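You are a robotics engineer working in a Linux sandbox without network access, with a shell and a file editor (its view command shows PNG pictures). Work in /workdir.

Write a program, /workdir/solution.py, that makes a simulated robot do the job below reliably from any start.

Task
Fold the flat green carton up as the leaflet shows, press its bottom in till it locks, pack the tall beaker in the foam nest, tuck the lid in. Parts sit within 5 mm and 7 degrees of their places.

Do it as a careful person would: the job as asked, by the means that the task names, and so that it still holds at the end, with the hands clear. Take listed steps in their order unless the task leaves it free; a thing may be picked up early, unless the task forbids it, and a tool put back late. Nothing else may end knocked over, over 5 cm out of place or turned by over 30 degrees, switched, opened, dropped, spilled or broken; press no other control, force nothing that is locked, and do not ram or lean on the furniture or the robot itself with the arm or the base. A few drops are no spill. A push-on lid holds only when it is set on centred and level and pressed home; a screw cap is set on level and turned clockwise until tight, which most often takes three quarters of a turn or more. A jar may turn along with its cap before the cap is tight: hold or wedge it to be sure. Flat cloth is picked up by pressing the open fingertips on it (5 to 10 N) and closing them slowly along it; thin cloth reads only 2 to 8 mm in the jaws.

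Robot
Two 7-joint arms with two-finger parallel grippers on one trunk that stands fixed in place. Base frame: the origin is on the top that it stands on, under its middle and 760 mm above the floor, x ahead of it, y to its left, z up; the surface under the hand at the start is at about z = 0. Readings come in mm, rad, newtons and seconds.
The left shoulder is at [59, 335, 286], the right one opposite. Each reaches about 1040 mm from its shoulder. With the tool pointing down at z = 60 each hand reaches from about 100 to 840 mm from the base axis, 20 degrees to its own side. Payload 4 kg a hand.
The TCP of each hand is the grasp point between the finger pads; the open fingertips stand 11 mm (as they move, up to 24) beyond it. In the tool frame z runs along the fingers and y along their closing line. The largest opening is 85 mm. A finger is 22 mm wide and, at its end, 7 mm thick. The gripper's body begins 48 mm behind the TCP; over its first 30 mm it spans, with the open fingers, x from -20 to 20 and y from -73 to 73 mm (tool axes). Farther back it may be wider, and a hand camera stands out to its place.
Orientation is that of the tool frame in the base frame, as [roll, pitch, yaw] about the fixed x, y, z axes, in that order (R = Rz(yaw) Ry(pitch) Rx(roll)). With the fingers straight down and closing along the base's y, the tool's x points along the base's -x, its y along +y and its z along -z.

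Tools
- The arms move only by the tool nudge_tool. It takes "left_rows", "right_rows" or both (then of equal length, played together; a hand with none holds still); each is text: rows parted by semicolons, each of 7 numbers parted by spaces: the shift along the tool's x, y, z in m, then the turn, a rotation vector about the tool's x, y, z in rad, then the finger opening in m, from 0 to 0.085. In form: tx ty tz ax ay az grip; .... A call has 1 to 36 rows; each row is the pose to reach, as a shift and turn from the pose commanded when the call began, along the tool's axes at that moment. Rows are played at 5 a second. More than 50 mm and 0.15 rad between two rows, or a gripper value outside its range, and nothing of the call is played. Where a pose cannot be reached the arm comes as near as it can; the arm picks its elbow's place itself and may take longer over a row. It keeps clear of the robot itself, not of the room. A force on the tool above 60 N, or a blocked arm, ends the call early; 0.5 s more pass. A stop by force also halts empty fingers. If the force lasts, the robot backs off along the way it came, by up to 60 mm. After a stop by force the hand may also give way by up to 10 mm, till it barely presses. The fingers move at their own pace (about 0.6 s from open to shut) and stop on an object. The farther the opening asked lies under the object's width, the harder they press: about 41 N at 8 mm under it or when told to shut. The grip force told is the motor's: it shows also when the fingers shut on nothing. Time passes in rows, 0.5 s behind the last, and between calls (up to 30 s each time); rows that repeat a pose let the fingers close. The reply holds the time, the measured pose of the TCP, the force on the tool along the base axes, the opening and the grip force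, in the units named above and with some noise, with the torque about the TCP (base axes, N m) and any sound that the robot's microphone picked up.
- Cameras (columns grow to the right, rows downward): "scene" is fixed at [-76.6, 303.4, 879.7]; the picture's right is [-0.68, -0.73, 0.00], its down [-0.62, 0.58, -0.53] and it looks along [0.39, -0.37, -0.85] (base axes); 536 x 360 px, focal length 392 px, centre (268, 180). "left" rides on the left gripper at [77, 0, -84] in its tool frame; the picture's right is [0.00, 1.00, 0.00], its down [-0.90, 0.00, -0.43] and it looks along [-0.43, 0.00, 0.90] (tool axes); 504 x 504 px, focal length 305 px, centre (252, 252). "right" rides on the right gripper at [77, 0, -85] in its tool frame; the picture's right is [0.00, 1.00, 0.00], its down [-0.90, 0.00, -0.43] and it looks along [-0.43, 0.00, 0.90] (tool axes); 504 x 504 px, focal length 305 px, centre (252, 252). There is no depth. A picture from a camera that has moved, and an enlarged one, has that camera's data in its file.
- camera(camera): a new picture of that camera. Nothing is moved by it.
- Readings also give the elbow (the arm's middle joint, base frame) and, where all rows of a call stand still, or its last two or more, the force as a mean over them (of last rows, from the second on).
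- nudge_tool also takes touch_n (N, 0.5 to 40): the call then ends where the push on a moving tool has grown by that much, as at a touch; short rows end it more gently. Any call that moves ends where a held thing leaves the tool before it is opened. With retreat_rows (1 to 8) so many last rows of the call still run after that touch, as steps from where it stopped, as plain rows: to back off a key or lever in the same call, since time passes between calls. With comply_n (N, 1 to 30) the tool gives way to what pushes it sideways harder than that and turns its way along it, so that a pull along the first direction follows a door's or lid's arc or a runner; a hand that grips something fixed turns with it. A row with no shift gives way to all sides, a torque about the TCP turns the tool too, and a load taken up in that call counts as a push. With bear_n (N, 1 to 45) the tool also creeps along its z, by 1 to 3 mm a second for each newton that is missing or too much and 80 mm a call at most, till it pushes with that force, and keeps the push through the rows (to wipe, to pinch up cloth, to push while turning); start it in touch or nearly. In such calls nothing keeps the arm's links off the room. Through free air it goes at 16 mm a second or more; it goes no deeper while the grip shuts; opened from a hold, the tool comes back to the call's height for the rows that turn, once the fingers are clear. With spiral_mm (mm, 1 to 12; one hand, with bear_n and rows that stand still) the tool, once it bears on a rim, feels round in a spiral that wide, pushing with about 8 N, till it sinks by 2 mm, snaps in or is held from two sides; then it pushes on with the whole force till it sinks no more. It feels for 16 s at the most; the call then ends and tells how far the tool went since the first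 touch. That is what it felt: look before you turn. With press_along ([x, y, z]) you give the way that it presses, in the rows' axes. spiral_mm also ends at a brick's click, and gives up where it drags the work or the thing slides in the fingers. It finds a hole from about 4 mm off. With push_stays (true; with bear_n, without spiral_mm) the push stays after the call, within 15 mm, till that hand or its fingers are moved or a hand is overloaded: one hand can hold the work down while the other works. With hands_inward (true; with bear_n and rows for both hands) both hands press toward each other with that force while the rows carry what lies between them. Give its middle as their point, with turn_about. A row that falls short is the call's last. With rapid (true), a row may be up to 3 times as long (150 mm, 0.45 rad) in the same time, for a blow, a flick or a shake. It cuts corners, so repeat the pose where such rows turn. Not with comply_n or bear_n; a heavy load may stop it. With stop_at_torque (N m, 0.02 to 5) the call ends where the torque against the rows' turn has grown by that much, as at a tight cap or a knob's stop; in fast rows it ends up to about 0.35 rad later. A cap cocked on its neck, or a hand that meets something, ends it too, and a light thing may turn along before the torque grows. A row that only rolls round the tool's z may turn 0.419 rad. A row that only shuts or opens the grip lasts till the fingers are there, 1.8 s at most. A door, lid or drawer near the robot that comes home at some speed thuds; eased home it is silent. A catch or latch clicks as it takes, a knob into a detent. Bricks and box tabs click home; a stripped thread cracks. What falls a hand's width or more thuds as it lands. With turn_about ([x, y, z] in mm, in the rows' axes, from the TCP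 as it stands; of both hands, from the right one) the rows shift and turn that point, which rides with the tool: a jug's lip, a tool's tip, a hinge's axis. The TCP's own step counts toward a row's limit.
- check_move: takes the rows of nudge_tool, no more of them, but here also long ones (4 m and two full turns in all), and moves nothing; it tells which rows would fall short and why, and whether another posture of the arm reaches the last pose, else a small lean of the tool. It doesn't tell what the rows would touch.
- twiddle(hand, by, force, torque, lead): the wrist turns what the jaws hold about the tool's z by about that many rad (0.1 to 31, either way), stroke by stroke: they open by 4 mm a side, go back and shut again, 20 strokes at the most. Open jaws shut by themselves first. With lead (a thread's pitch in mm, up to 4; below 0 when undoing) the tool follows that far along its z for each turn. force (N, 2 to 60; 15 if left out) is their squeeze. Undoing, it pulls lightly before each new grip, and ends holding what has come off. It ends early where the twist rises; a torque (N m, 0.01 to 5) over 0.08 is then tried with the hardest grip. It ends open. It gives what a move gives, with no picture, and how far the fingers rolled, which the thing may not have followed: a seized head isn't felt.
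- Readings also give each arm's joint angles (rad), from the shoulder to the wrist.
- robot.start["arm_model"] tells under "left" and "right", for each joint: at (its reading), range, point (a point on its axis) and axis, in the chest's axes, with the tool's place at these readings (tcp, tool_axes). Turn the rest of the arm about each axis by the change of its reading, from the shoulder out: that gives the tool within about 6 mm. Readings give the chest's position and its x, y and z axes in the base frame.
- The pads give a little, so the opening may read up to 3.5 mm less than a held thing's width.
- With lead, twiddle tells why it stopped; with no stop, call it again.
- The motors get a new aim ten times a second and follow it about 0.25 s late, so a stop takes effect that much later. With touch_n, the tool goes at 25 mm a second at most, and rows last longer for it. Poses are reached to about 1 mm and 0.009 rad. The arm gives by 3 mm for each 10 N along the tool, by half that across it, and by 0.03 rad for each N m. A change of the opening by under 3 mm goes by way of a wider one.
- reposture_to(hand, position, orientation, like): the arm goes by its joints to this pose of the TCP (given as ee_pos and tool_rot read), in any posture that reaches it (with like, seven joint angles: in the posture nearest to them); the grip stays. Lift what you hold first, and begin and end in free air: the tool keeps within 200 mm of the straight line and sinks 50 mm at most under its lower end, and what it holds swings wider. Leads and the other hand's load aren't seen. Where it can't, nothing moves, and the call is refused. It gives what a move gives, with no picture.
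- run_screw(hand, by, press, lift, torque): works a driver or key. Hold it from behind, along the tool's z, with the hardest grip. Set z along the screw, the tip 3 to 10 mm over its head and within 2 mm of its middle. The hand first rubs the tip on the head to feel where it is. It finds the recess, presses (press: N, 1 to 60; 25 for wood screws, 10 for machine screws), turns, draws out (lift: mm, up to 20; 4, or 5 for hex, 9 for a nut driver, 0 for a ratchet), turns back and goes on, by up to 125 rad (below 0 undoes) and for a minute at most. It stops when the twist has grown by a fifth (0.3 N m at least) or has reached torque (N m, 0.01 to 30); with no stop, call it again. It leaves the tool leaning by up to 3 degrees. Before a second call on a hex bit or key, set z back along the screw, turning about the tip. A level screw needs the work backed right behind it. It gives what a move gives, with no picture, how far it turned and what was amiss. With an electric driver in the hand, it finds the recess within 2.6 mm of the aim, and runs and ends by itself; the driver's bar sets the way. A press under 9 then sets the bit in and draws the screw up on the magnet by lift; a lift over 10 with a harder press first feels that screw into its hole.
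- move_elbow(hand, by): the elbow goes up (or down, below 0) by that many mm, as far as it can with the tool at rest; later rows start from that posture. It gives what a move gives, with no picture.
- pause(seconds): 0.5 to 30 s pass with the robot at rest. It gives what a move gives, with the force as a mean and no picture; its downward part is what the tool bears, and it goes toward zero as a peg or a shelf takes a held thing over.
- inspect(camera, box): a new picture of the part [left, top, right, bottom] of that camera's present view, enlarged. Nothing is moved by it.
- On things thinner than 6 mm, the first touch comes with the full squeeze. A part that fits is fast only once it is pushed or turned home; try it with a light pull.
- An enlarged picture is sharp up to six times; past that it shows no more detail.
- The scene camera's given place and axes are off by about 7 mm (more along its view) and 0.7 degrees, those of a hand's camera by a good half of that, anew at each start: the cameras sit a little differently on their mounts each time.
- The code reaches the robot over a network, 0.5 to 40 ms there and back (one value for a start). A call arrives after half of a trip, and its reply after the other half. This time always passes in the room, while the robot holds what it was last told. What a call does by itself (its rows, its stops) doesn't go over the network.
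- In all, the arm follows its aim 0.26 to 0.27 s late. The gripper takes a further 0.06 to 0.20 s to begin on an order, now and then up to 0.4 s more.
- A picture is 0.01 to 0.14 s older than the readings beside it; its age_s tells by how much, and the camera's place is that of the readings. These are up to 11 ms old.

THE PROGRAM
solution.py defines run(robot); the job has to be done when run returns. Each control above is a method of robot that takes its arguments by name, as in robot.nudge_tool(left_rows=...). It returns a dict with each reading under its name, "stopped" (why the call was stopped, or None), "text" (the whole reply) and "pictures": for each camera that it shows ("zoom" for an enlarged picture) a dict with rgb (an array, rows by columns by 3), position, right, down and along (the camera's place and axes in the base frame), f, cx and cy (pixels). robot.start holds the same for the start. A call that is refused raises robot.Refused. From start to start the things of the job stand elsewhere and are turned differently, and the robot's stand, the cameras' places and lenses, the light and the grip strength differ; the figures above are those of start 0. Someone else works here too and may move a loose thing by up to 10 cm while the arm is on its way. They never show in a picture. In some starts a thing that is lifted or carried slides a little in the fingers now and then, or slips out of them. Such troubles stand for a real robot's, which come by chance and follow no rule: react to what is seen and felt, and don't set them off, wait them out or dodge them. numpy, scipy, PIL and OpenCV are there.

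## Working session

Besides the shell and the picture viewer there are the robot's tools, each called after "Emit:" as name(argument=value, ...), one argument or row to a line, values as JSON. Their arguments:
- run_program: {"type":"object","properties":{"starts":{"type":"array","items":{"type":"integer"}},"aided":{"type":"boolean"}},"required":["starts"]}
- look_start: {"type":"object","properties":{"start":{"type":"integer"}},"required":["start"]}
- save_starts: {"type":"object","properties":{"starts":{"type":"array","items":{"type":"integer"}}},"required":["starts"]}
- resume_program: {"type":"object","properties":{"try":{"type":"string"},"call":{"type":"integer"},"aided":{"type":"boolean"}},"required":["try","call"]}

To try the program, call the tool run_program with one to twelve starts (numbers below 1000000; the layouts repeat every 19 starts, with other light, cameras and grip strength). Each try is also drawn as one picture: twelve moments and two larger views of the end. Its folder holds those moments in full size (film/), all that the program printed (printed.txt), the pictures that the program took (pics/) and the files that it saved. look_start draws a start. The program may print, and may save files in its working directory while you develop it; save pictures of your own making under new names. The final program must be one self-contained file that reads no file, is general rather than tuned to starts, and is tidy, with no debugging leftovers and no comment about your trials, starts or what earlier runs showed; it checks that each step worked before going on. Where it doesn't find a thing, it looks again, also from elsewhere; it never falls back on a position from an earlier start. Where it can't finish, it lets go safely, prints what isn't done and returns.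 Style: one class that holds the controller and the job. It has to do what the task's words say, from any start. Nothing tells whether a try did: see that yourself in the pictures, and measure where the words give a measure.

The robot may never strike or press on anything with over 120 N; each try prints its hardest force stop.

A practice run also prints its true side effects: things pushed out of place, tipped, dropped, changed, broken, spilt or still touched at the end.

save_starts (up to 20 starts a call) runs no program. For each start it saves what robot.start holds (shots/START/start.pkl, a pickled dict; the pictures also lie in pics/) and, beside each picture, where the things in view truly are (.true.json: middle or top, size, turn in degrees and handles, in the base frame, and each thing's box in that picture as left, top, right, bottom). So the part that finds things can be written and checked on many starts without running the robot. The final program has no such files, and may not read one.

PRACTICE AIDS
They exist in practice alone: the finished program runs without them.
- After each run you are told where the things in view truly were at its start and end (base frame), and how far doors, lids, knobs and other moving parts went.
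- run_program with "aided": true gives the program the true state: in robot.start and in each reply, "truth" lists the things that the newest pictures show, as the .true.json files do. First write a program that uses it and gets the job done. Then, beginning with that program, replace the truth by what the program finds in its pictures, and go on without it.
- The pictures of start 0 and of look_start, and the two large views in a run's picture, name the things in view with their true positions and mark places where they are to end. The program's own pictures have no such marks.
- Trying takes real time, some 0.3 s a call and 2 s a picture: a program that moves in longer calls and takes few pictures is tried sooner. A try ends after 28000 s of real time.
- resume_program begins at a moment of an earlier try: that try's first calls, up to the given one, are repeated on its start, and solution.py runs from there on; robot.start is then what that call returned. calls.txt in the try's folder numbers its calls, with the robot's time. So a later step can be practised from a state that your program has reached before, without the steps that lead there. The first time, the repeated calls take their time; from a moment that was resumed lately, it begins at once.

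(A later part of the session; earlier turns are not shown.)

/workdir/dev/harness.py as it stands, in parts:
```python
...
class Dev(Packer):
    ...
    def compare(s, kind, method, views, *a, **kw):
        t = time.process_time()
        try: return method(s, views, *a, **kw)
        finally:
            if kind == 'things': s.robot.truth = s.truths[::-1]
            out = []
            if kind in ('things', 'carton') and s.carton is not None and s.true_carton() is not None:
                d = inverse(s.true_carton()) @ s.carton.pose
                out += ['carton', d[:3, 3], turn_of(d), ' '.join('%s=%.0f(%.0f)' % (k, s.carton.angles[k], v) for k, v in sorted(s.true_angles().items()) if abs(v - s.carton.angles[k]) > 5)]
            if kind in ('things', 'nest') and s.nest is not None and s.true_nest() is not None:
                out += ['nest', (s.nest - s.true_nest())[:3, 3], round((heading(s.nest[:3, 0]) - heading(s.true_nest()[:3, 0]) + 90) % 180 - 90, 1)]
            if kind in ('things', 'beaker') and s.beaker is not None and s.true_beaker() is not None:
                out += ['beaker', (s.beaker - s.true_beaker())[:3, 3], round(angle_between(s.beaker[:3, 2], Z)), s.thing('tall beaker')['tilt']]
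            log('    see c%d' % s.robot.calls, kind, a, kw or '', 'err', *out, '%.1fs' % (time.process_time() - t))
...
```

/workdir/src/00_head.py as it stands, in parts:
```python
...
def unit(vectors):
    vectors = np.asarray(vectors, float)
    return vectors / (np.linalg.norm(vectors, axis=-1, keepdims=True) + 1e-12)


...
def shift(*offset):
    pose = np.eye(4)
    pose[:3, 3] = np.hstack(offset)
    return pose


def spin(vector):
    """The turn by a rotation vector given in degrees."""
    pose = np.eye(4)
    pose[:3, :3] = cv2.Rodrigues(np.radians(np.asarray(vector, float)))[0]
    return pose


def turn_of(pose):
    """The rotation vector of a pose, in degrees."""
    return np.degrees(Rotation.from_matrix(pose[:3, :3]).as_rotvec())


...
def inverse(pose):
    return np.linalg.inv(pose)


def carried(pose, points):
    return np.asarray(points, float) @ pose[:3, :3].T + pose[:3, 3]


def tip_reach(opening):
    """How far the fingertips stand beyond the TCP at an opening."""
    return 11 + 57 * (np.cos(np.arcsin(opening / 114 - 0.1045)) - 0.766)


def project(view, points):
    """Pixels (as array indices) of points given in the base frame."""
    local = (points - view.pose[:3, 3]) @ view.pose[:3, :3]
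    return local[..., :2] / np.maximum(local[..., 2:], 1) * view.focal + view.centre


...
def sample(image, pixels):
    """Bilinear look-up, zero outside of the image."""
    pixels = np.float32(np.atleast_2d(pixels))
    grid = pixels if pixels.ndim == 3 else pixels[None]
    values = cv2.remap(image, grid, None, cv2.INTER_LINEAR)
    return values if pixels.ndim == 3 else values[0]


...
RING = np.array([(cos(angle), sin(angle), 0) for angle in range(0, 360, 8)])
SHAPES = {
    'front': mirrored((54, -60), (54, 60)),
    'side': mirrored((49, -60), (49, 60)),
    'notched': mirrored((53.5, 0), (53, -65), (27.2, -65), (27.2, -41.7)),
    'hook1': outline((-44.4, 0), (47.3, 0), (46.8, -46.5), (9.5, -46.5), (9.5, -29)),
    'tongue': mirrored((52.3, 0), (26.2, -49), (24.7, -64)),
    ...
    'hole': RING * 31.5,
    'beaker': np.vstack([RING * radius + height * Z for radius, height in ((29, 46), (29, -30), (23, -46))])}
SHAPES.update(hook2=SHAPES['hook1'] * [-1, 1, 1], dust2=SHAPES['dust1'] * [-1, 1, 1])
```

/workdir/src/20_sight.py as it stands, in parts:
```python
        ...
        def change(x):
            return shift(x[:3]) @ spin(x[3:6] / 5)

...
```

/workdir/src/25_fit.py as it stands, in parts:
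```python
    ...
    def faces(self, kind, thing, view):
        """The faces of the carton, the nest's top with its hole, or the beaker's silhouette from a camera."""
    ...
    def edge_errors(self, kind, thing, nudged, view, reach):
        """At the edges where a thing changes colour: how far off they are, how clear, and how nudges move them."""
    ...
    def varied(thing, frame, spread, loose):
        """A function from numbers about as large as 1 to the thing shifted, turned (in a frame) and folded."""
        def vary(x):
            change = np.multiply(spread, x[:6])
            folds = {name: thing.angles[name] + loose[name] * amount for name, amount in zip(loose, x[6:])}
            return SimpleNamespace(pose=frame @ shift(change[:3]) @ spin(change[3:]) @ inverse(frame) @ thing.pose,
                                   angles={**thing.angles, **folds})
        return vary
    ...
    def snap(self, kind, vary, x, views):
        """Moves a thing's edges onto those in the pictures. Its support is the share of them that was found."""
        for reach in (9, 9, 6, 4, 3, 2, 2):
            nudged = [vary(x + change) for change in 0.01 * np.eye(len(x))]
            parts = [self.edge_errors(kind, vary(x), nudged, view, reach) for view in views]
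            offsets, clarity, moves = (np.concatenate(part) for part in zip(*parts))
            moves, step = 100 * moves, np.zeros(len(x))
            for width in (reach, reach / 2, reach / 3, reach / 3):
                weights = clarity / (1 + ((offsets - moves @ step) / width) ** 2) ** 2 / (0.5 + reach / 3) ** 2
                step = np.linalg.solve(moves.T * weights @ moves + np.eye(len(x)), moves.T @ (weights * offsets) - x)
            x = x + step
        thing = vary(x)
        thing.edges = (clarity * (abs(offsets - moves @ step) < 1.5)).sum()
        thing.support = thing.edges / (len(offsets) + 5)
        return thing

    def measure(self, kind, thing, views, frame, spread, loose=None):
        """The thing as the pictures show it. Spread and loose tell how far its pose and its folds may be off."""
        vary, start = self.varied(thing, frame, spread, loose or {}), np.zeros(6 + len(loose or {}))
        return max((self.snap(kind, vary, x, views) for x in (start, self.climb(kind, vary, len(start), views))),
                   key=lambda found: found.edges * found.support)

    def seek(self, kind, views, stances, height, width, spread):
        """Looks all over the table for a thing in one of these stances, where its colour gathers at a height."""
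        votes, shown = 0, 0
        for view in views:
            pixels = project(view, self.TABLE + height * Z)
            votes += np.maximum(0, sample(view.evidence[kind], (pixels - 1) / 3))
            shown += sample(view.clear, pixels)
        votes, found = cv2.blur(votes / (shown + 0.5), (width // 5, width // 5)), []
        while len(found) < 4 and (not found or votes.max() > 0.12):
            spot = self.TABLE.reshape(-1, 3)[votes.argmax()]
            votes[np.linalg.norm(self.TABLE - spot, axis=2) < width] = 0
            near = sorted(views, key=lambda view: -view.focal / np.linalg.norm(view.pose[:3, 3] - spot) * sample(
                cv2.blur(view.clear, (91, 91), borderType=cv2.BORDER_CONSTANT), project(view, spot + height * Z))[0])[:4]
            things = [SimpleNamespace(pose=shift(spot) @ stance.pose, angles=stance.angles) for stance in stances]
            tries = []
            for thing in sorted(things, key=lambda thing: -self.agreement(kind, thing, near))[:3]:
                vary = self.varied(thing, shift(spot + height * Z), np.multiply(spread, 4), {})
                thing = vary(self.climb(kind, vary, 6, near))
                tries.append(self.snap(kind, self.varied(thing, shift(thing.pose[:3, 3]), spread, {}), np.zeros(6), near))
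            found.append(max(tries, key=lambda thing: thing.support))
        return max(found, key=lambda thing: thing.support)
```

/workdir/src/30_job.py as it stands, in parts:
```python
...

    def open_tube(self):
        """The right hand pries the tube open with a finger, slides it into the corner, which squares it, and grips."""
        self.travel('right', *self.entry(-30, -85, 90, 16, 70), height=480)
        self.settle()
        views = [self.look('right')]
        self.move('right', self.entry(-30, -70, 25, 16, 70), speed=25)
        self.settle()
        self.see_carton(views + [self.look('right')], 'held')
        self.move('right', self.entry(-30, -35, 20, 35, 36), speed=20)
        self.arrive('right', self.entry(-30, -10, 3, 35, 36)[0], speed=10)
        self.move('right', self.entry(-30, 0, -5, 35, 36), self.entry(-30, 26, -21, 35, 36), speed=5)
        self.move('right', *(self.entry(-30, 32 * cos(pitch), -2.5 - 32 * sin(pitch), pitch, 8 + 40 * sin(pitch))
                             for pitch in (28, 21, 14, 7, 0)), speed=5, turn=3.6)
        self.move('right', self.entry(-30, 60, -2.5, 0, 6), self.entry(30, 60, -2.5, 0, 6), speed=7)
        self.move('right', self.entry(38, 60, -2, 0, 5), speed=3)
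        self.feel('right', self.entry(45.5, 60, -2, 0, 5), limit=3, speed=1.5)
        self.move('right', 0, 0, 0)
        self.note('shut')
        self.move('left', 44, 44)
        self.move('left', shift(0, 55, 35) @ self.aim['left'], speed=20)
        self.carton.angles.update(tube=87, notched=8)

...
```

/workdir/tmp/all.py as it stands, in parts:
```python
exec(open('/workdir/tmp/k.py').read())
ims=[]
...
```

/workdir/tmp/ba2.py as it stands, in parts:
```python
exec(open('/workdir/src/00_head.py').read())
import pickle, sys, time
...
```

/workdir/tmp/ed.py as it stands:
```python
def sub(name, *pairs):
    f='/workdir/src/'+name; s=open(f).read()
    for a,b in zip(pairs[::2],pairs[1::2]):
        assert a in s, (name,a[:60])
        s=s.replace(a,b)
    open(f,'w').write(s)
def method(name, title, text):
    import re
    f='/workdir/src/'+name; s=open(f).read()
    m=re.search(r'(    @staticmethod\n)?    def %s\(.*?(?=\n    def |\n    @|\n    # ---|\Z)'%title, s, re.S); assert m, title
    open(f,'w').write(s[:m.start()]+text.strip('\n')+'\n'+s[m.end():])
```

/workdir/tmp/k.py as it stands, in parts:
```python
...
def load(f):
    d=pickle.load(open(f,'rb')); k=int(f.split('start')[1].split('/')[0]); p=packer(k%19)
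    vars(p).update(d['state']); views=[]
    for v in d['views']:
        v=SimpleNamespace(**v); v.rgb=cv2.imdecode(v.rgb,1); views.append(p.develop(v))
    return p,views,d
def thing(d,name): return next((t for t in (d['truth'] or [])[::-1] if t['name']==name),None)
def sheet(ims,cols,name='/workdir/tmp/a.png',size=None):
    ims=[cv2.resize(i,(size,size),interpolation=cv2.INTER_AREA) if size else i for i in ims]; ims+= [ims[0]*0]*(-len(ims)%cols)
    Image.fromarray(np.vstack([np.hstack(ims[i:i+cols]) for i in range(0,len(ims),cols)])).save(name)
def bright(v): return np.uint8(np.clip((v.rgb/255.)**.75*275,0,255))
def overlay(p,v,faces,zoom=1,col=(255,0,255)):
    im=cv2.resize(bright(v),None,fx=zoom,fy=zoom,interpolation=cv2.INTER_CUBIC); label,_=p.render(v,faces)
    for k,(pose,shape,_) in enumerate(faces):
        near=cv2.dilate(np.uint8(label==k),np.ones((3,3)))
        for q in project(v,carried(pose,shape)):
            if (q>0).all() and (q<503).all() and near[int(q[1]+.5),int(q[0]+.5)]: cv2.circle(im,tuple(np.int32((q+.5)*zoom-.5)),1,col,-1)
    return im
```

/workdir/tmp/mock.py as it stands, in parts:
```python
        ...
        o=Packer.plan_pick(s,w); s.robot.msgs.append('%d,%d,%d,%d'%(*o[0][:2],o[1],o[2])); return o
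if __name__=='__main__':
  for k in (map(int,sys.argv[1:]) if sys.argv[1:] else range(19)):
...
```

View /workdir/tmp/a.png

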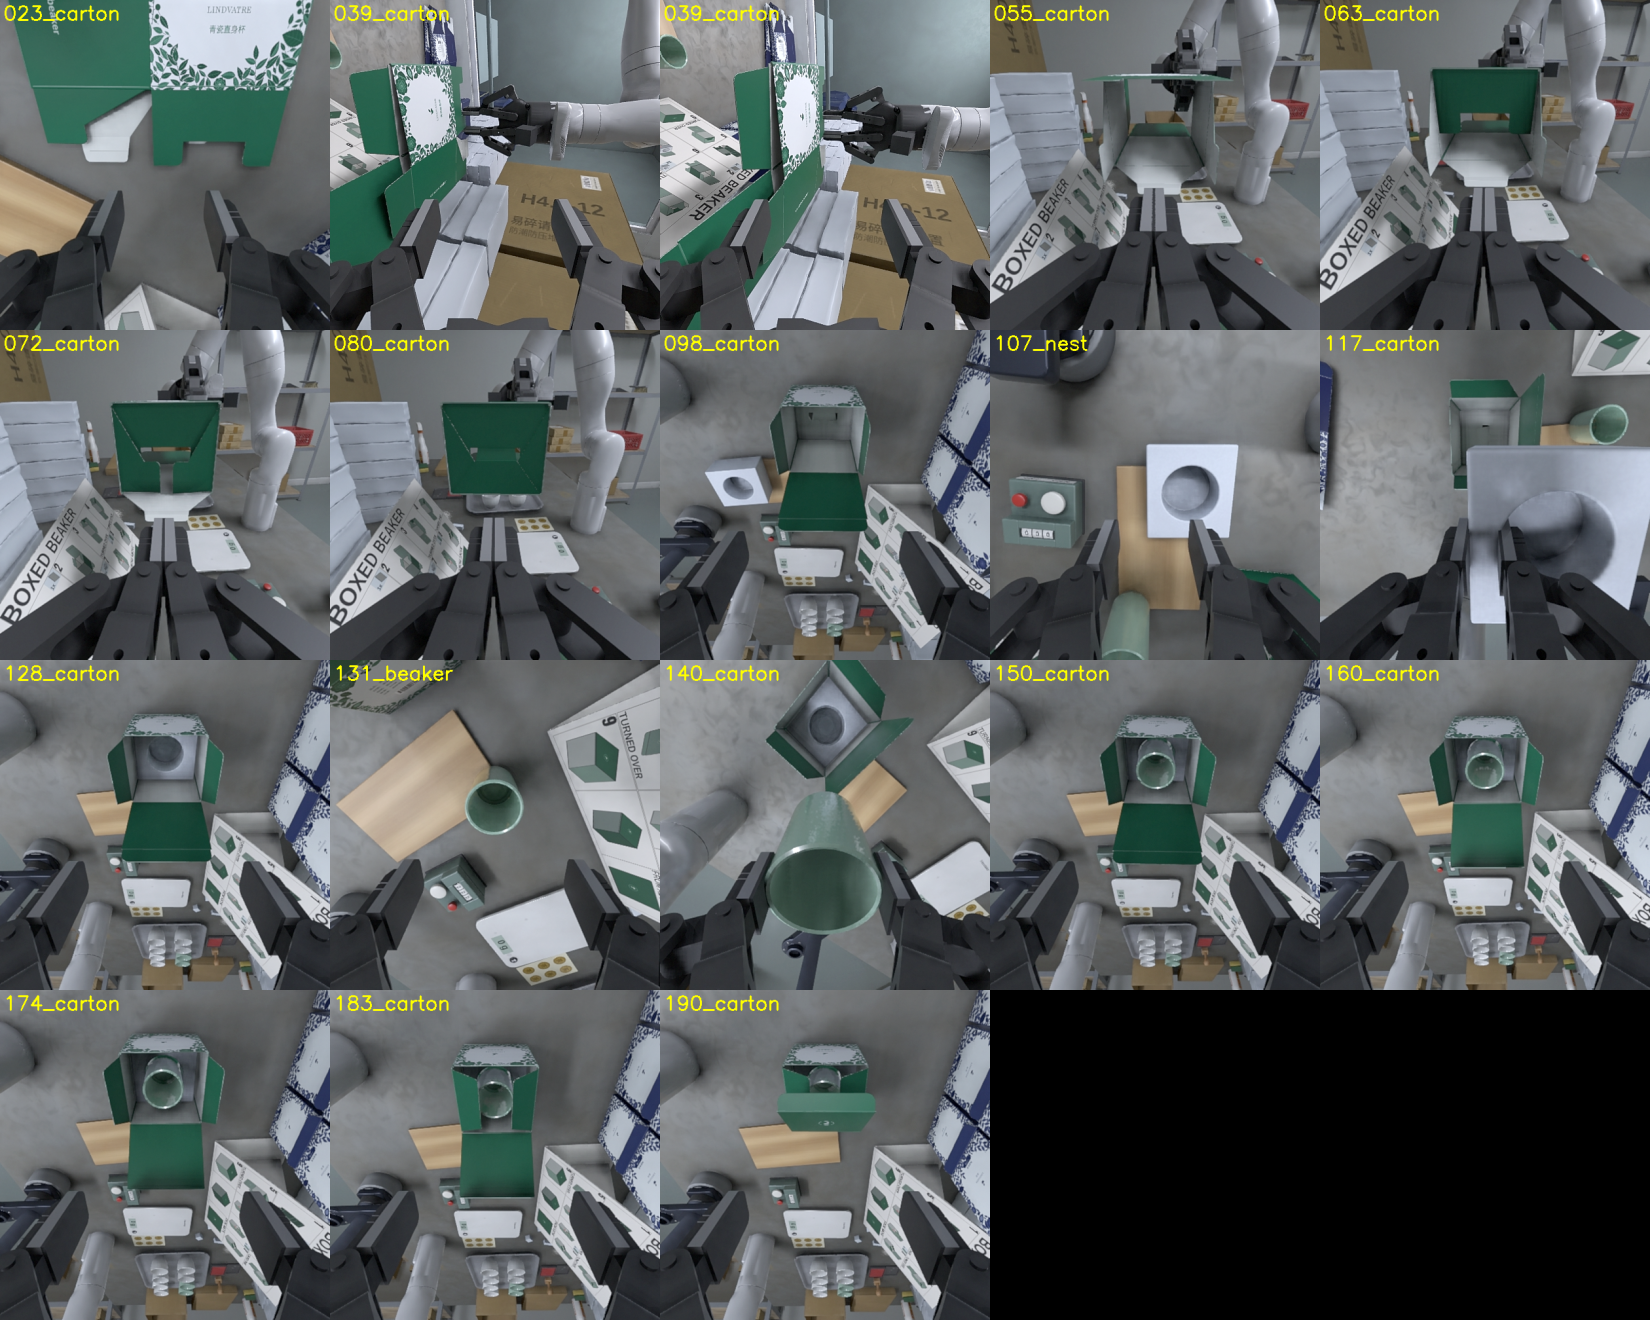

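```bash
cd /workdir && cat > tmp/ang.py <<'E'
exec(open('/workdir/tmp/k.py').read())
K=('tube','notched','hook1','hook2','tongue','dust1','dust2','lid','tuck')
for f in sorted(glob.glob(sys.argv[1])):
    d=pickle.load(open(f,'rb'))
    e=inverse(d['state']['carton'].pose)@d['pose'] if d['pose'] is not None else np.eye(4)
    print(f[6:].replace('see_','').replace('_start','s')[:-11],d['args'][0][:2],' '.join('%.0f'%d['angles'].get(k,-99) for k in K),e[:3,3].round().astype(int),turn_of(e).round().astype(int))
E
python3 tmp/ang.py 'runs/03[69]*/see_*carton.pkl' | sed -E 's/ +/ /g; s/\[ /[/g'
```

```text
36s1/028 ly 4 -99 -99 -99 -99 -0 -99 -99 -99 [2 -2 0] [0 0 0]
36s1/031 ly 4 0 -0 0 0 -99 -99 -99 -99 [0 0 0] [0 0 0]
36s1/047 he 8 14 -1 0 -0 0 0 -2 0 [-3 -2 -1] [-5 0 0]
36s1/064 he 91 3 0 0 -0 -13 0 -2 0 [4 0 1] [0 0 -2]
36s1/072 he 91 89 0 -1 -0 -10 0 -2 0 [0 0 0] [0 0 0]
36s1/081 he 89 101 82 78 -1 -4 0 -2 0 [0 1 0] [0 0 -1]
36s1/085 he 89 101 82 78 -1 -4 0 -2 0 [0 0 1] [0 0 0]
36s1/093 he 89 90 90 90 90 -3 0 -2 -0 [0 0 0] [0 0 0]
36s1/111 st 89 -99 -99 -99 -99 -2 0 -1 -0 [1 -1 -1] [0 0 0]
36s1/128 st 89 -99 90 -99 -99 -16 -16 -0 -0 [1 0 1] [0 -1 0]
36s1/140 st 89 -99 -99 -99 -99 -16 -16 -0 -0 [0 0 -6] [0 -1 0]
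36s1/152 st 89 -99 -99 -99 -99 -16 -16 -0 -0 [0 0 0] [0 0 0]
36s1/163 st 89 -99 -99 -99 -99 -16 -16 -1 -0 [0 0 -1] [0 0 0]
36s14/023 ly 4 0 -0 0 0 -0 0 -99 -99 [0 0 0] [0 0 0]
36s14/039 he 6 10 0 0 0 -0 0 -2 0 [0 -4 -3] [-1 0 0]
36s14/055 he 91 1 -1 0 -0 -20 0 -2 0 [4 0 0] [1 0 -1]
36s14/063 he 91 93 -1 -0 -0 -20 0 -2 0 [0 0 0] [-1 0 0]
36s14/072 he 90 90 81 84 -0 -21 0 -2 0 [0 0 0] [1 0 0]
36s14/080 he 91 90 90 90 90 -20 0 -2 0 [0 0 0] [0 0 -1]
36s14/098 st 89 -99 -99 -99 -99 -8 0 -1 0 [2 -1 0] [0 -1 0]
36s14/117 st 89 90 90 -99 -99 -16 -16 -0 0 [2 0 1] [0 -1 0]
36s14/128 st 89 -99 -99 -99 -99 -16 -16 -1 0 [1 0 1] [0 0 0]
36s14/140 st 89 -99 -99 -99 90 -16 -16 -1 0 [0 0 0] [0 0 0]
36s14/150 st 89 -99 -99 -99 -99 -16 -16 -2 0 [-2 0 -2] [0 -1 0]
36s14/160 st 89 -99 -99 -99 -99 -16 -16 -36 83 [0 0 -3] [0 0 0]
36s14/174 st 89 -99 -99 -99 -99 -16 -16 -36 83 [1 0 14] [0 0 0]
36s14/183 st 89 -99 -99 -99 -99 53 53 -36 82 [0 0 0] [0 0 0]
36s14/190 st 89 -99 -99 -99 -99 58 60 46 69 [0 0 0] [0 0 0]
36s5/031 ly -99 -99 -99 -99 -99 -99 -99 -99 -99 [13 8 0] [0 0 6]
36s5/035 ly 4 0 -99 0 0 -99 -99 -99 -99 [0 0 0] [0 0 0]
36s5/050 he 8 13 -99 0 0 0 1 -2 0 [2 0 -3] [-4 0 0]
36s5/066 he 91 3 0 0 0 -12 1 -3 0 [3 -1 1] [1 0 -2]
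36s5/074 he 85 167 0 0 0 -6 1 -3 0 [0 2 0] [-1 0 -2]
36s5/078 he 85 167 0 0 0 -5 1 -3 0 [1 1 -1] [0 0 0]
36s5/087 he 89 113 86 72 0 -1 1 -3 -0 [-1 2 0] [0 0 -3]
36s5/095 he 89 93 93 93 92 -1 1 -3 -0 [0 3 0] [0 0 -2]
36s5/099 he 89 92 92 92 92 -1 1 -3 -0 [1 0 0] [0 0 -1]
36s5/117 st 89 -99 -99 -99 -99 -1 1 -1 -0 [0 -1 -1] [0 0 0]
36s5/134 st 89 -99 90 -99 -99 -17 -17 0 -0 [3 0 1] [0 -1 0]
36s5/145 st 89 -99 -99 -99 -99 -17 -17 -1 -0 [0 0 0] [0 -1 0]
36s5/157 st 89 -99 -99 -99 -99 -17 -17 -1 -0 [0 0 0] [0 0 0]
36s5/167 st 89 -99 -99 -99 -99 -17 -17 -2 0 [-4 0 -3] [0 -2 0]
36s5/177 st 89 -99 -99 -99 -99 -17 -17 -36 80 [-1 0 -2] [0 -1 0]
36s5/191 st 89 -99 -99 -99 -99 -17 -17 -36 80 [0 0 13] [0 0 0]
36s5/200 st 89 -99 -99 -99 -99 53 53 -35 80 [0 0 0] [0 0 0]
36s5/207 st 89 -99 -99 -99 -99 58 60 47 64 [0 0 1] [0 0 0]
39s0/155 st 89 -99 -99 -99 -99 -22 1 -36 86 [0 0 -1] [0 -1 0]
39s0/164 st 89 -99 -99 -99 -99 53 52 -35 86 [2 0 0] [0 1 0]
39s0/177 st 89 -99 -99 -99 -99 53 52 -6 99 [-1 0 6] [0 0 0]
39s0/184 st 89 -99 -99 -99 -99 89 89 89 97 [0 0 0] [0 0 0]
```

```bash
cd /workdir && cat > src/27_see.py <<'E'

    # ------------------------------------------------------------------ what there is to see

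    def find_carton(self, views):
        flat = dict(tube=4, notched=0, hook1=0, hook2=0, tongue=0, dust1=0, dust2=0, lid=0, tuck=0)
        stances = [model(spin(Z * yaw) @ shift(65, -25, 8), flat) for yaw in range(0, 360, 15)]
        return self.seek('carton', views, stances, 4, 140, (5, 5, 0.2, 0.1, 0.1, 2.5))

    def find_nest(self, views):
        stances = [model(shift(30 * Z) @ spin(Z * yaw)) for yaw in range(0, 180, 15)]
        return self.seek('nest', views, stances, 54, 90, (3, 3, 2, 2, 2, 3))

    def find_beaker(self, views):
        stances = [model(shift(height * Z) @ spin(Z * yaw) @ spin(Y * tilt))
                   for yaw in range(0, 360, 30) for tilt, height in ((45, 50), (90, 30))]
        return self.seek('beaker', views, stances + [model(shift(52 * Z))], 45, 55, (3, 3, 2, 4, 4, 4))

    def find_things(self, views):
        self.carton = self.find_carton(views)
        self.nest = self.find_nest(views).pose
        self.beaker = self.find_beaker(views).pose

    def see_carton(self, views, state, *guesses):
        """Measures the carton. Each guess is a set of folds that it may have by now."""
        pose, angles = self.carton.pose, self.carton.angles
        frame, spread, loose = {
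            'lying': (pose, (4, 4, 0.2, 0.1, 0.1, 2), dict(tube=0.3, notched=1, hook2=1, lid=1)),
            'lifted': (pose @ shift(-60 * Y), (2, 2, 2, 4, 2, 2), dict(tube=3, notched=4, lid=2, dust1=2, dust2=2, tuck=2)),
            'held': (pose @ shift(45, 15, 0), (3, 2, 1.5, 2, 2, 3),
                     dict(tube=2, notched=12, hook1=6, hook2=6, tongue=4, dust1=8, dust2=2, lid=2)),
            'standing': (pose @ shift(0, -60, -49), (3, 0.3, 4, 0.3, 2, 0.3),
                         dict(tube=0.5, dust1=7, dust2=7, lid=4, tuck=8))}[state]
        self.carton = max((self.measure('carton', model(pose, {**angles, **guess}), views, frame, spread, loose)
                           for guess in guesses or [{}]), key=lambda found: found.score)
E
python3 - <<'E'
exec(open('/workdir/tmp/ed.py').read())
sub('00_head.py','''def tip_reach(''','''def model(pose, angles=None):
    """A thing's pose and, for the carton, the angles of its folds."""
    return SimpleNamespace(pose=pose, angles=dict(angles or {}))


def tip_reach(''')
sub('25_fit.py','''            return SimpleNamespace(pose=frame @ shift(change[:3]) @ spin(change[3:]) @ inverse(frame) @ thing.pose,
                                   angles={**thing.angles, **folds})''','''            return model(frame @ shift(change[:3]) @ spin(change[3:]) @ inverse(frame) @ thing.pose, {**thing.angles, **folds})''',
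'''        thing.edges = (clarity * (abs(offsets - moves @ step) < 1.5)).sum()
        thing.support = thing.edges / (len(offsets) + 5)
''','''        edges = (clarity * (abs(offsets - moves @ step) < 1.5)).sum()
        thing.support = edges / (len(offsets) + 5)
        thing.score = edges * thing.support
''','key=lambda found: found.edges * found.support','key=lambda found: found.score',
'SimpleNamespace(pose=shift(spot) @ stance.pose, angles=stance.angles)','model(shift(spot) @ stance.pose, stance.angles)')
E
cat > tmp/tc.py <<'E'
exec(open('/workdir/tmp/k.py').read())
from multiprocessing import Pool
def nominal(d):
    t=d['angles']; a=d['state']['carton'].angles; near=lambda k,vals: min(vals,key=lambda v:abs(v-t.get(k,a[k])))
    st=d['args'][0]
    if st=='held' and d['step']=='open_tube': return 'lifted'
    if st=='held': a.update(tube=90,notched=near('notched',(3,96,165)),hook1=near('hook1',(0,81,91)),hook2=near('hook2',(0,81,91)),tongue=near('tongue',(0,51,91)),dust1=-10)
    if st=='standing': a.update(notched=90,hook1=90,hook2=90,tongue=90,dust1=near('dust1',(-10,53,89)),dust2=near('dust2',(0,-16,53,89)),lid=near('lid',(0,-35,46,89)),tuck=near('tuck',(0,85,68,98)))
    return st
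def one(f):
    p,vs,d=load(f)
    if d['pose'] is None: return None
    st=nominal(d)
    if len(sys.argv)>2 and st not in sys.argv[2]: return None
    t=time.time(); p.see_carton(vs,st); e=inverse(d['pose'])@p.carton.pose
    return ' '.join(map(str,[f[6:].replace('see_','').replace('_start','s')[:-11],st[:2],e[:3,3],turn_of(e),'%.2f/%.0f'%(p.carton.support,p.carton.score),
      *['%s=%.0f(%.0f)'%(k,p.carton.angles[k],v) for k,v in sorted(d['angles'].items()) if abs(v-p.carton.angles[k])>(2 if k=='tube' else 4)]]))
if __name__=='__main__':
    cv2.setNumThreads(1)
    import re
    for o in Pool(2).map(one,sorted(glob.glob(sys.argv[1]))):
        if o: print(re.sub(' +',' ',o).replace('[ ','[').replace(' ]',']'))
E
export OMP_NUM_THREADS=1 OPENBLAS_NUM_THREADS=1; time python3 tmp/tc.py 'runs/03[256]*/see_*carton.pkl' lying,lifted
```

```text
32s0/024 ly [0.3 -0.6 0.1] [-0. 0. 0.2] 0.93/81
32s0/040 li [-1.8 -1.6 -1.6] [0.7 1.3 -0.9] 0.78/190 lid=-0(-7) notched=21(8)
32s4/021 ly [0.1 -1.7 0.1] [-0. 0. -0.4] 0.91/76
32s4/038 li [-0.1 -0.4 -1.] [0. 0.9 -0.2] 0.85/222 notched=21(10)
32s5/025 ly [-0.4 0.5 -0.] [-0. -0. 0.2] 0.96/198
32s5/028 ly [-0.5 -0.2 0.1] [-0. 0. 0.5] 0.93/83
32s5/046 li [-0. 1.2 -0.4] [0.2 1.1 -0.] 0.91/249 notched=21(11)
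35s1/028 ly [0.4 1.4 -0.] [-0. -0. 0.3] 0.98/201
35s1/031 ly [0. 0.7 0.1] [-0. 0. 0.5] 0.95/82
35s1/046 li [0.7 1.3 -0.9] [0.1 0.5 0.2] 0.96/336
35s14/023 ly [0.5 -0.4 0.1] [-0. 0. -0.2] 0.94/93
35s14/039 li [0.6 2.7 -0.9] [-0.5 0.2 -0.4] 0.97/359
35s5/030 ly [0.3 -0.5 -0.] [-0. -0. -0.6] 0.97/199
35s5/034 ly [-0.3 -1.3 0.1] [-0. 0. -0.3] 0.95/86
35s5/049 li [0.6 0.7 -0.8] [-0.3 -0. -0.1] 0.97/362
36s1/028 ly [-0.1 0.7 -0.] [0. -0. -0.] 0.98/202
36s1/031 ly [-0.6 -0.1 0.1] [-0. 0. 0.2] 0.95/82
36s1/047 li [0.9 1.3 -0.6] [0.3 0.6 0.1] 0.96/348
36s14/023 ly [1.1 -0.6 0.1] [-0. 0. -0.3] 0.95/94
36s14/039 li [0.2 1.9 -0.1] [0. 0.3 0.] 0.97/358
36s5/031 ly [0.2 -0.4 0.] [-0. -0. -0.1] 0.97/198
36s5/035 ly [-0.6 -1.1 0.1] [-0. 0. 0.1] 0.95/86
36s5/050 li [0.9 0.9 -0.5] [0. 0.6 -0.3] 0.97/356
real	0m6.457s
user	0m10.121s
sys	0m0.870s
```

```bash
cd /workdir && export OMP_NUM_THREADS=1 OPENBLAS_NUM_THREADS=1; python3 tmp/tc.py 'runs/03[56]*/see_*carton.pkl' held | cut -c1-150;  python3 tmp/tc.py 'runs/03[69]*/see_*carton.pkl' standing | cut -c1-150
```

```text
35s1/063 he [0.5 1.4 0.7] [-0.2 0.1 0.1] 0.73/111
35s1/067 he [0.6 0. 1.1] [0.2 -0.3 -0.2] 0.68/110
35s1/075 he [1.8 5.4 -2.2] [0.9 -0.2 -3.1] 0.63/55
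35s1/084 he [-0. 2.1 0.2] [-0.1 0.4 0.] 0.64/67
35s1/092 he [-0.1 1.5 -0.3] [0.9 0.3 0.3] 0.92/66 hook1=91(87)
35s14/055 he [0.1 -0.1 0.6] [0.3 -0.2 -0.2] 0.67/92 dust1=-10(-15)
35s14/063 he [-1. 0.5 0.4] [-0.3 -0.8 -0.3] 0.58/63 dust1=-10(-14)
35s14/072 he [1.1 1.1 0.7] [-0.5 -0.2 -0.1] 0.70/75 dust1=-10(-14)
35s14/080 he [0.8 3.3 -0.2] [0.7 -0.1 -0.9] 0.90/58 dust1=-10(-14)
35s5/065 he [-0. 0.7 -0.2] [0. -0.4 -0.2] 0.79/125 dust1=-10(-14)
35s5/073 he [0.6 -0.6 0.2] [-0.4 0.1 0.5] 0.56/60
35s5/077 he [0.1 0.3 0.2] [-0.4 0.6 0.1] 0.54/55
35s5/086 he [-0.5 1. 0.5] [-0.6 -0.2 0.1] 0.82/103 dust1=-10(-4) notched=92(102)
35s5/090 he [1.1 1.9 -0.5] [-0.6 -0.6 -1.] 0.80/84 dust1=-10(-4) hook2=76(72) notched=95(102)
35s5/098 he [0.2 -0.5 -0.1] [1.3 -0.1 -0.4] 0.82/67 dust1=-10(-4) hook1=82(86) tongue=51(44)
36s1/064 he [0.1 0.5 0.3] [0. 0.1 0.1] 0.75/132
36s1/072 he [2. 4.2 -1.2] [0.6 -0.4 -1.7] 0.50/32
36s1/081 he [1.1 2.8 0.2] [0.6 -0.5 -0.9] 0.76/81 dust1=-10(-4) notched=95(101)
36s1/085 he [1.3 3.8 -1.1] [0.1 -0.1 -1.] 0.78/89 dust1=-10(-4) notched=96(101)
36s1/093 he [1.2 2.6 -0.2] [0.9 0. -0.8] 0.89/54 dust1=-10(-3) notched=94(90)
36s14/055 he [0.7 -0.1 0.3] [-0.3 -0.1 -0.1] 0.72/108 dust1=-10(-20)
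36s14/063 he [3.1 0.1 -0.7] [0.5 -0.2 -0.9] 0.53/45 dust1=-10(-20)
36s14/072 he [2. 2.2 0.6] [-1. -0.1 -1.6] 0.74/85 dust1=-10(-21)
36s14/080 he [2.2 1.9 -0.3] [-1.9 -0.4 -0.7] 0.82/61 dust1=-10(-20) notched=96(90)
36s5/066 he [-0.2 1.8 -0.8] [-0.4 0.1 -0.1] 0.77/123
36s5/074 he [0.1 -0.2 0.2] [-0.4 0.6 0.5] 0.60/72 dust1=-10(-6)
36s5/078 he [-0.5 -0.2 0.2] [-0.1 0.7 0.] 0.50/48 dust1=-10(-5)
36s5/087 he [0.1 1.7 0.3] [-0.3 -0.2 -0.1] 0.76/84 dust1=-10(-1) notched=108(113)
36s5/095 he [0.3 0.4 -0.1] [0.9 0.4 -0.] 0.90/53 dust1=-10(-1)
36s5/099 he [0.5 2.1 -0.4] [0.9 0.2 -0.1] 0.87/51 dust1=-10(-1)
36s1/111 st [-1.4 0.5 -1.1] [0.1 0.7 -0.1] 0.81/158 tuck=4(-0)
36s1/128 st [-1.2 0.1 -1.2] [0. 0.1 -0.] 0.65/94
36s1/140 st [-1.1 0. -1.6] [0.2 0.5 -0.1] 0.96/224 tuck=5(-0)
36s1/152 st [-0.5 0.1 -1.6] [0.1 0.5 0.] 0.90/191
36s1/163 st [-1.1 0.1 0.] [-0. 0.4 -0.] 0.75/137
36s14/098 st [-1.1 0.5 -1.] [0.1 0.2 -0.2] 0.86/177
36s14/117 st [0. 0. -0.6] [0.1 0.3 -0.1] 0.58/83
36s14/128 st [-1.5 -0.1 -1.6] [0.3 0.1 -0.1] 0.96/226
36s14/140 st [-1.2 0.1 -1.5] [0.1 -0. 0.] 0.92/195
36s14/150 st [-1.9 0. -1.2] [0.2 -0.2 -0.1] 0.93/213
36s14/160 st [-1.4 0.1 -0.4] [0.2 -0.1 -0.] 0.88/187
36s14/174 st [-0.4 -0.1 -1.3] [0.4 0.3 -0.1] 0.95/216
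36s14/183 st [-0.3 -0.1 -0.7] [0.3 0.1 -0.1] 0.87/151
36s14/190 st [-0.5 -0.1 -0.4] [0.3 0.1 -0.] 0.95/104
36s5/117 st [-0.6 0.5 0.1] [0. 0.7 -0.1] 0.80/152
36s5/134 st [-1.2 0. -0.1] [0. -0.1 -0.1] 0.57/80
36s5/145 st [-1. 0. -0.7] [0.2 0.2 -0.1] 0.96/224
36s5/157 st [-0.8 0.1 -0.8] [0. 0.1 -0.] 0.86/176
36s5/167 st [-1.8 0.1 -0.7] [0.1 -0.1 -0.] 0.95/222
36s5/177 st [-0.6 0.1 -0.5] [0.1 0.4 -0.1] 0.87/181 tuck=85(80)
36s5/191 st [-1.8 -0. -0.2] [0.2 -0.1 -0.] 0.87/181 tuck=85(80)
36s5/200 st [-1.6 0. 0.5] [0.1 -0. 0.] 0.85/143 tuck=85(80)
36s5/207 st [-1.3 -0.1 -1.1] [0.3 0.1 -0.] 0.92/100
39s0/155 st [-1.2 0.2 0.3] [-0. 0.3 -0.1] 0.94/206
39s0/164 st [-1.3 0. 0.5] [0.1 -0.1 0.] 0.95/176
39s0/177 st [-1.2 -0.1 -0.1] [0.1 0. 0.] 0.83/138
39s0/184 st [-0.5 0. -1.2] [0. 0.1 0.] 0.91/57
```

```bash
cd /workdir && grep -iE "sound|click|heard|thud" runs/03[2-9]*/log.txt | cut -c1-190 | head -20; grep -E "tongue c|  t30" runs/03[56]*/log.txt | cut -c1-170 | sed -E 's/ +/ /g' | grep -v t30
```

```text
runs/032_start5/log.txt:      call 71 nudge_tool ['the left forearm leant on something, up to 9 N', 'heard: thud, thud, thud']
runs/036_start1/log.txt: tongue c89 t140 dust1=-3 hook1=123 hook2=123 lid=-2 notched=107 tongue=117 tube=89 ([419.0, -48.0, 316.0], 175.0, 0) F [0.1 1.8 0.1] [ 0.9 -1.
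runs/036_start14/log.txt: tongue c76 t124 dust1=-20 hook1=125 hook2=125 lid=-2 notched=108 tongue=118 tube=90 ([413.0, -42.0, 313.0], 173.0, 1) F [1.4 1.6 0.3] [-0.4 
runs/036_start5/log.txt: tongue c91 t155 hook1=117 hook2=117 lid=-3 notched=120 tongue=112 tube=89 ([419.0, -55.0, 315.0], 169.0, 1) F [ 1.2 0.7 -0.2] [-0.5 -1.3 -0.1
```

```bash
cd /workdir && cat > tmp/hy.py <<'E'
exec(open('/workdir/tmp/k.py').read())
ims=[]
for f in ['035_start5/see_098','035_start1/see_092','036_start5/see_095','036_start14/see_080']:
    p,vs,d=load('runs/'+f+'_carton.pkl'); pose=p.carton.pose; out=[]
    for g in (dict(tongue=50,hook1=82,hook2=82,notched=96),dict(tongue=91,hook1=91,hook2=91,notched=91)):
        p.carton.pose=pose; p.see_carton(vs,'held',g); out+=['%.2f/%.0f'%(p.carton.support,p.carton.score)]
    print(f,d['angles']['tongue'],out); ims.append(cv2.resize(bright(vs[0])[80:280,150:350],None,fx=2,fy=2,interpolation=cv2.INTER_CUBIC))
sheet(ims,4)
E
python3 tmp/hy.py
```

```text
035_start5/see_098 43.7 ['0.87/86', '0.88/52']
035_start1/see_092 51.1 ['0.90/73', '0.85/64']
036_start5/see_095 92.3 ['0.67/46', '0.88/52']
036_start14/see_080 89.8 ['0.69/59', '0.85/68']
```

View /workdir/tmp/a.png

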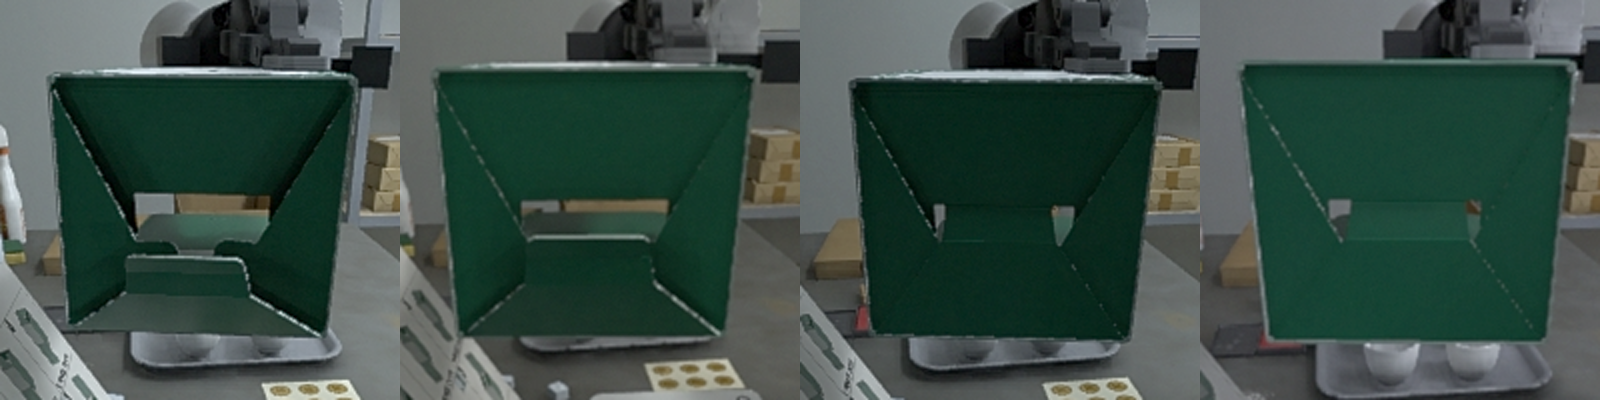

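```bash
cd /workdir && cat > tmp/bk.py <<'E'
exec(open('/workdir/tmp/k.py').read())
ims=[]
for f in ['032_start4/see_*things','036_start14/see_016_things','036_start1/see_016_things']:
    p,vs,d=load(glob.glob('runs/'+f+'.pkl')[0]); t=thing(d,'tall beaker'); b=p.find_beaker(vs); print(t,b.pose[:3,2].round(2).tolist(),b.support)
    near=sorted(vs,key=lambda v:-sample(cv2.erode(v.clear,np.ones((61,61)),borderValue=0),project(v,b.pose[:3,3]))[0]/np.linalg.norm(v.pose[:3,3]-b.pose[:3,3]))[:4]
    for v in near:
        im=overlay(p,v,p.faces('beaker',b,v),3); c=np.clip(np.int32(project(v,b.pose[:3,3])*3),180,1512-180); ims.append(im[c[1]-180:c[1]+180,c[0]-180:c[0]+180])
sheet(ims,4)
E
python3 tmp/bk.py
```

```text
{'name': 'tall beaker', 'centre': [320.0, -261.0, 29.0], 'size': [58.0, 58.0, 92.0], 'yaw': 2.0, 'tilt': 89, 'foot_top_z': [-8.0, 65.0]} [-0.04, 0.99, -0.1] 0.74003583
{'name': 'tall beaker', 'centre': [351.0, 91.0, 54.0], 'size': [58.0, 58.0, 92.0], 'yaw': -157.0, 'tilt': 0, 'foot_top_z': [8.0, 100.0]} [0.0, 0.01, 1.0] 0.8006815
{'name': 'tall beaker', 'centre': [333.0, -46.0, 54.0], 'size': [58.0, 58.0, 92.0], 'yaw': 85.0, 'tilt': 0, 'foot_top_z': [8.0, 100.0]} [0.03, 0.04, 1.0] 0.7462582
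```

View /workdir/tmp/a.png

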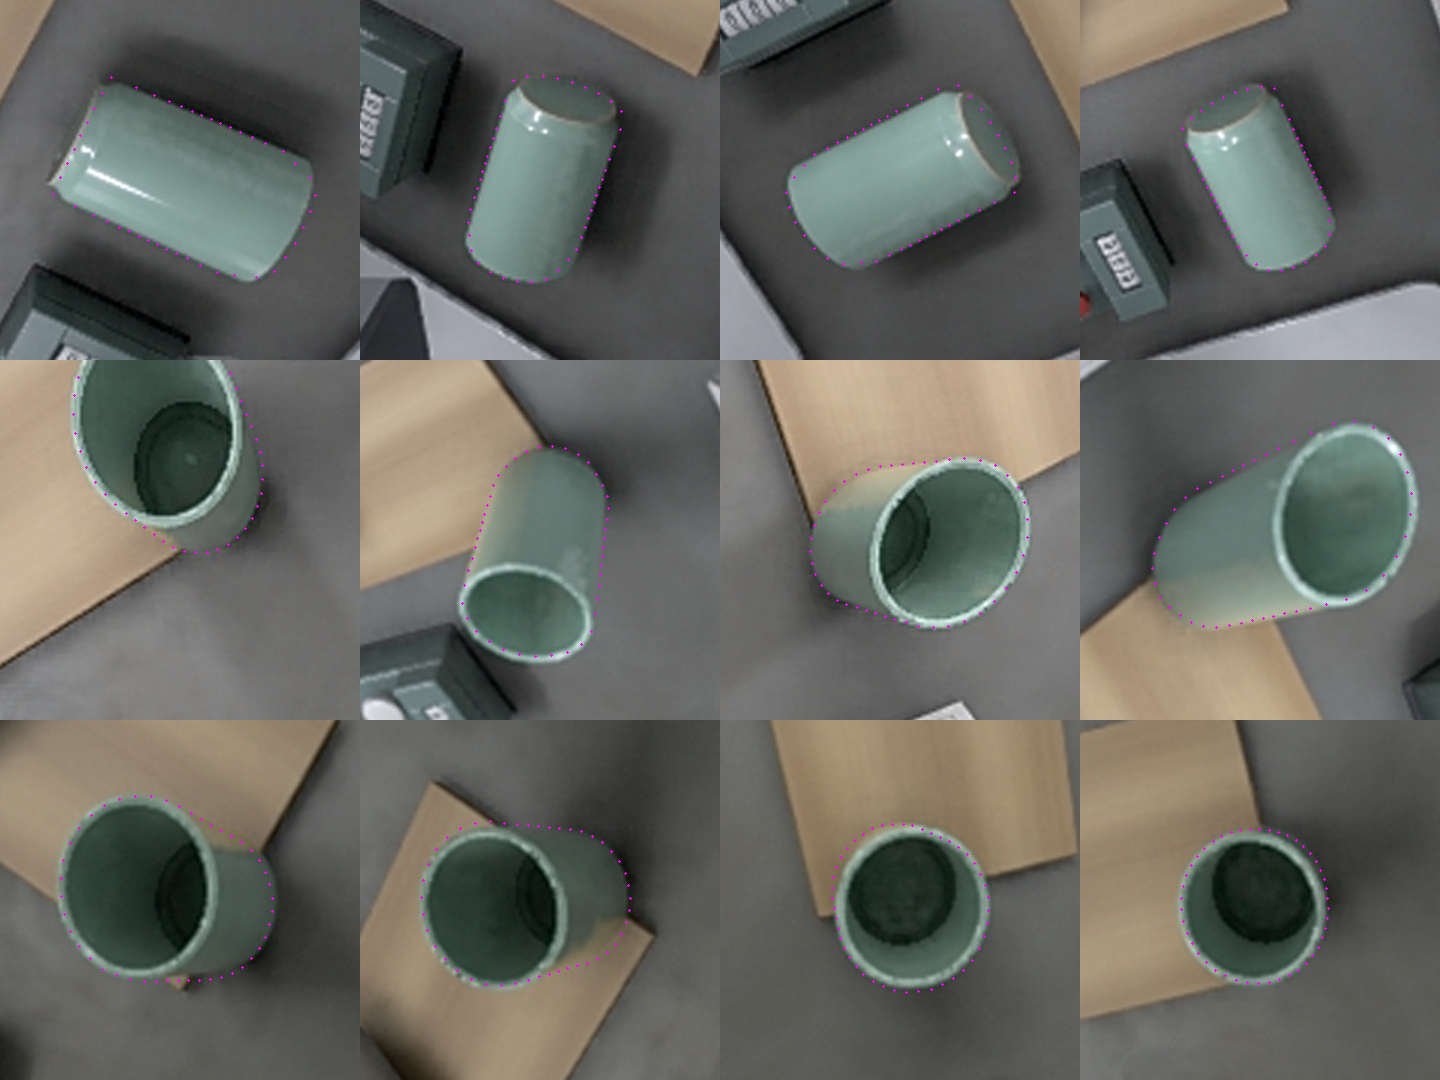

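```bash
cd /workdir && cat > tmp/bk2.py <<'E'
exec(open('/workdir/tmp/k.py').read())
from scipy.optimize import minimize
sets=[]
for f in ['032_start4/see_*things','036_start14/see_016_things','036_start1/see_016_things','032_start5/see_*things']:
    p,vs,d=load(glob.glob('runs/'+f+'.pkl')[0]); t=thing(d,'tall beaker')
    pose=shift(t['centre'])@(spin(X*90) if t['tilt']>50 else np.eye(4))
    sets.append((p,vs,pose))
def prof(q): SHAPES['beaker']=np.vstack([RING*r+h*Z for r,h in ((q[0],q[4]),(q[1],q[2]),(q[3],q[5]))])
def cost(q,show=False):
    prof(q); s=0
    for p,vs,pose in sets:
        b=p.snap('beaker',p.varied(model(pose),pose,(2,2,1,3,3,1),{}),np.zeros(6),vs)
        e=[p.edge_errors('beaker',b,[b],v,2) for v in vs]; o,c=np.concatenate([x[0] for x in e]),np.concatenate([x[1] for x in e])
        s+=(c/(1+(o/.7)**2)).sum()/len(o)*(3 if pose[2,2]<.5 else 1)
        if show: print((b.pose-pose)[:3,3],b.pose[:3,2].round(2).tolist(),round(b.support,2))
    return -s
q=np.array([29,27.5,-38,23,46,-46.]); best=cost(q,1)
for st in (1,.5):
  for i in range(6):
    for sg in (1,-1):
        while True:
            t=q.copy(); t[i]+=sg*st*(2 if i==2 else 1); c=cost(t)
            if c>=best: break
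            best,q=c,t
print(q,best); cost(q,1)
p,vs,pose=sets[0]
for flip in (0,180):
    b=p.measure('beaker',model(pose@spin(X*flip)),vs,pose,(2,2,1,3,3,1)); print(flip,b.support,b.score)
E
time python3 tmp/bk2.py
```

```text
[-1.7 -0.5  1.8] [0.03, -1.0, 0.02] 0.63
[ 0.5 -0.1 -1.3] [0.0, 0.0, 1.0] 0.89
[ 1.1 -1.  -0.5] [0.01, 0.01, 1.0] 0.85
[ 0.8 -0.2 -0.4] [0.01, 0.01, 1.0] 0.74
[ 29.   27.5 -36.   23.   46.  -46.5] -3.32786161190121
[-1.8 -0.6  1.7] [0.03, -1.0, 0.03] 0.64
[ 0.5  0.  -1.6] [0.01, 0.01, 1.0] 0.88
[ 1.1 -1.  -0.5] [0.01, 0.01, 1.0] 0.85
[ 0.8 -0.1 -0.7] [0.01, 0.01, 1.0] 0.75
0 0.63982715925505 70.41315251990657
180 0.6688292316124265 79.17785976749057
real	0m16.319s
user	0m16.070s
sys	0m0.416s
```

```bash
cd /workdir && python3 - <<'E'
exec(open('/workdir/tmp/ed.py').read())
sub('00_head.py','((29, 46), (29, -30), (23, -46))','((29, 46), (27.5, -36), (23, -46))')
E
cat > tmp/bk3.py <<'E'
exec(open('/workdir/tmp/k.py').read())
np.set_printoptions(precision=2)
def load30(k):
    d=pickle.load(open(f'runs/030_start{k}/shots.pkl','rb')); return d
d=load30(3); print(type(d),len(d), type(d[0]) if isinstance(d,list) else d.keys())
x=d[0] if isinstance(d,list) else None
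print([ (k,type(v).__name__) for k,v in x.items()][:14] if isinstance(x,dict) else [type(y) for y in x])
for f in ['032_start4/see_*things','036_start14/see_016_things','036_start1/see_016_things','032_start5/see_*things']:
    p,vs,d=load(glob.glob('runs/'+f+'.pkl')[0]); t=thing(d,'tall beaker')
    pose=shift(t['centre'])@(spin(X*90) if t['tilt']>50 else np.eye(4)); out=[]
    for v in vs:
        s=unit(v.pose[:3,3]-pose[:3,3])@pose[:3,2]
        px=project(v,carried(pose,np.vstack([RING*r for r in (6,12,18)])+np.sign(s)*46*Z))
        if sample(v.clear,px).min()<1: continue
        ring=np.stack([sample(v.green,project(v,carried(pose,RING*r+np.sign(s)*46*Z))) for r in range(19,27)]).min(0)
        out.append('%.2f: %.2f %.2f r%.2f'%(s,np.median(sample(v.green,px)),np.median(sample(v.light,px)),np.median(ring)))
    print(' | '.join(out))
E
python3 tmp/bk3.py
```

```text
<class 'list'> 8 <class 'dict'>
[('cam', 'str'), ('pic', 'dict'), ('tool', 'tuple'), ('truth', 'list'), ('t', 'float')]
-0.44: 0.14 -0.10 r0.03 | -0.53: 0.15 -0.21 r0.01 | -0.48: 0.15 -0.03 r0.03 | -0.23: 0.05 -0.16 r0.02
0.85: 0.27 -0.34 r0.19 | 0.93: 0.29 -0.53 r0.20 | 0.74: 0.28 -0.35 r0.17 | 0.90: 0.28 -0.38 r0.18 | 0.82: 0.27 -0.25 r0.20 | 0.82: 0.32 -0.60 r0.21
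0.73: 0.28 -0.39 r0.17 | 0.99: 0.31 -0.97 r0.18 | 0.62: 0.28 -0.40 r0.17 | 0.94: 0.33 -0.88 r0.19 | 0.78: 0.28 -0.43 r0.17 | 0.99: 0.32 -1.19 r0.18 | 0.93: 0.32 -0.83 r0.19
0.82: 0.29 -0.37 r0.17 | 0.97: 0.29 -0.75 r0.18 | 0.69: 0.36 -0.69 r0.17 | 0.93: 0.31 -0.66 r0.15 | 0.85: 0.34 -0.69 r0.19 | 0.98: 0.34 -1.22 r0.18 | 0.77: 0.32 -0.47 r0.17 | 0.85: 0.28 -0.41 r0.17
```

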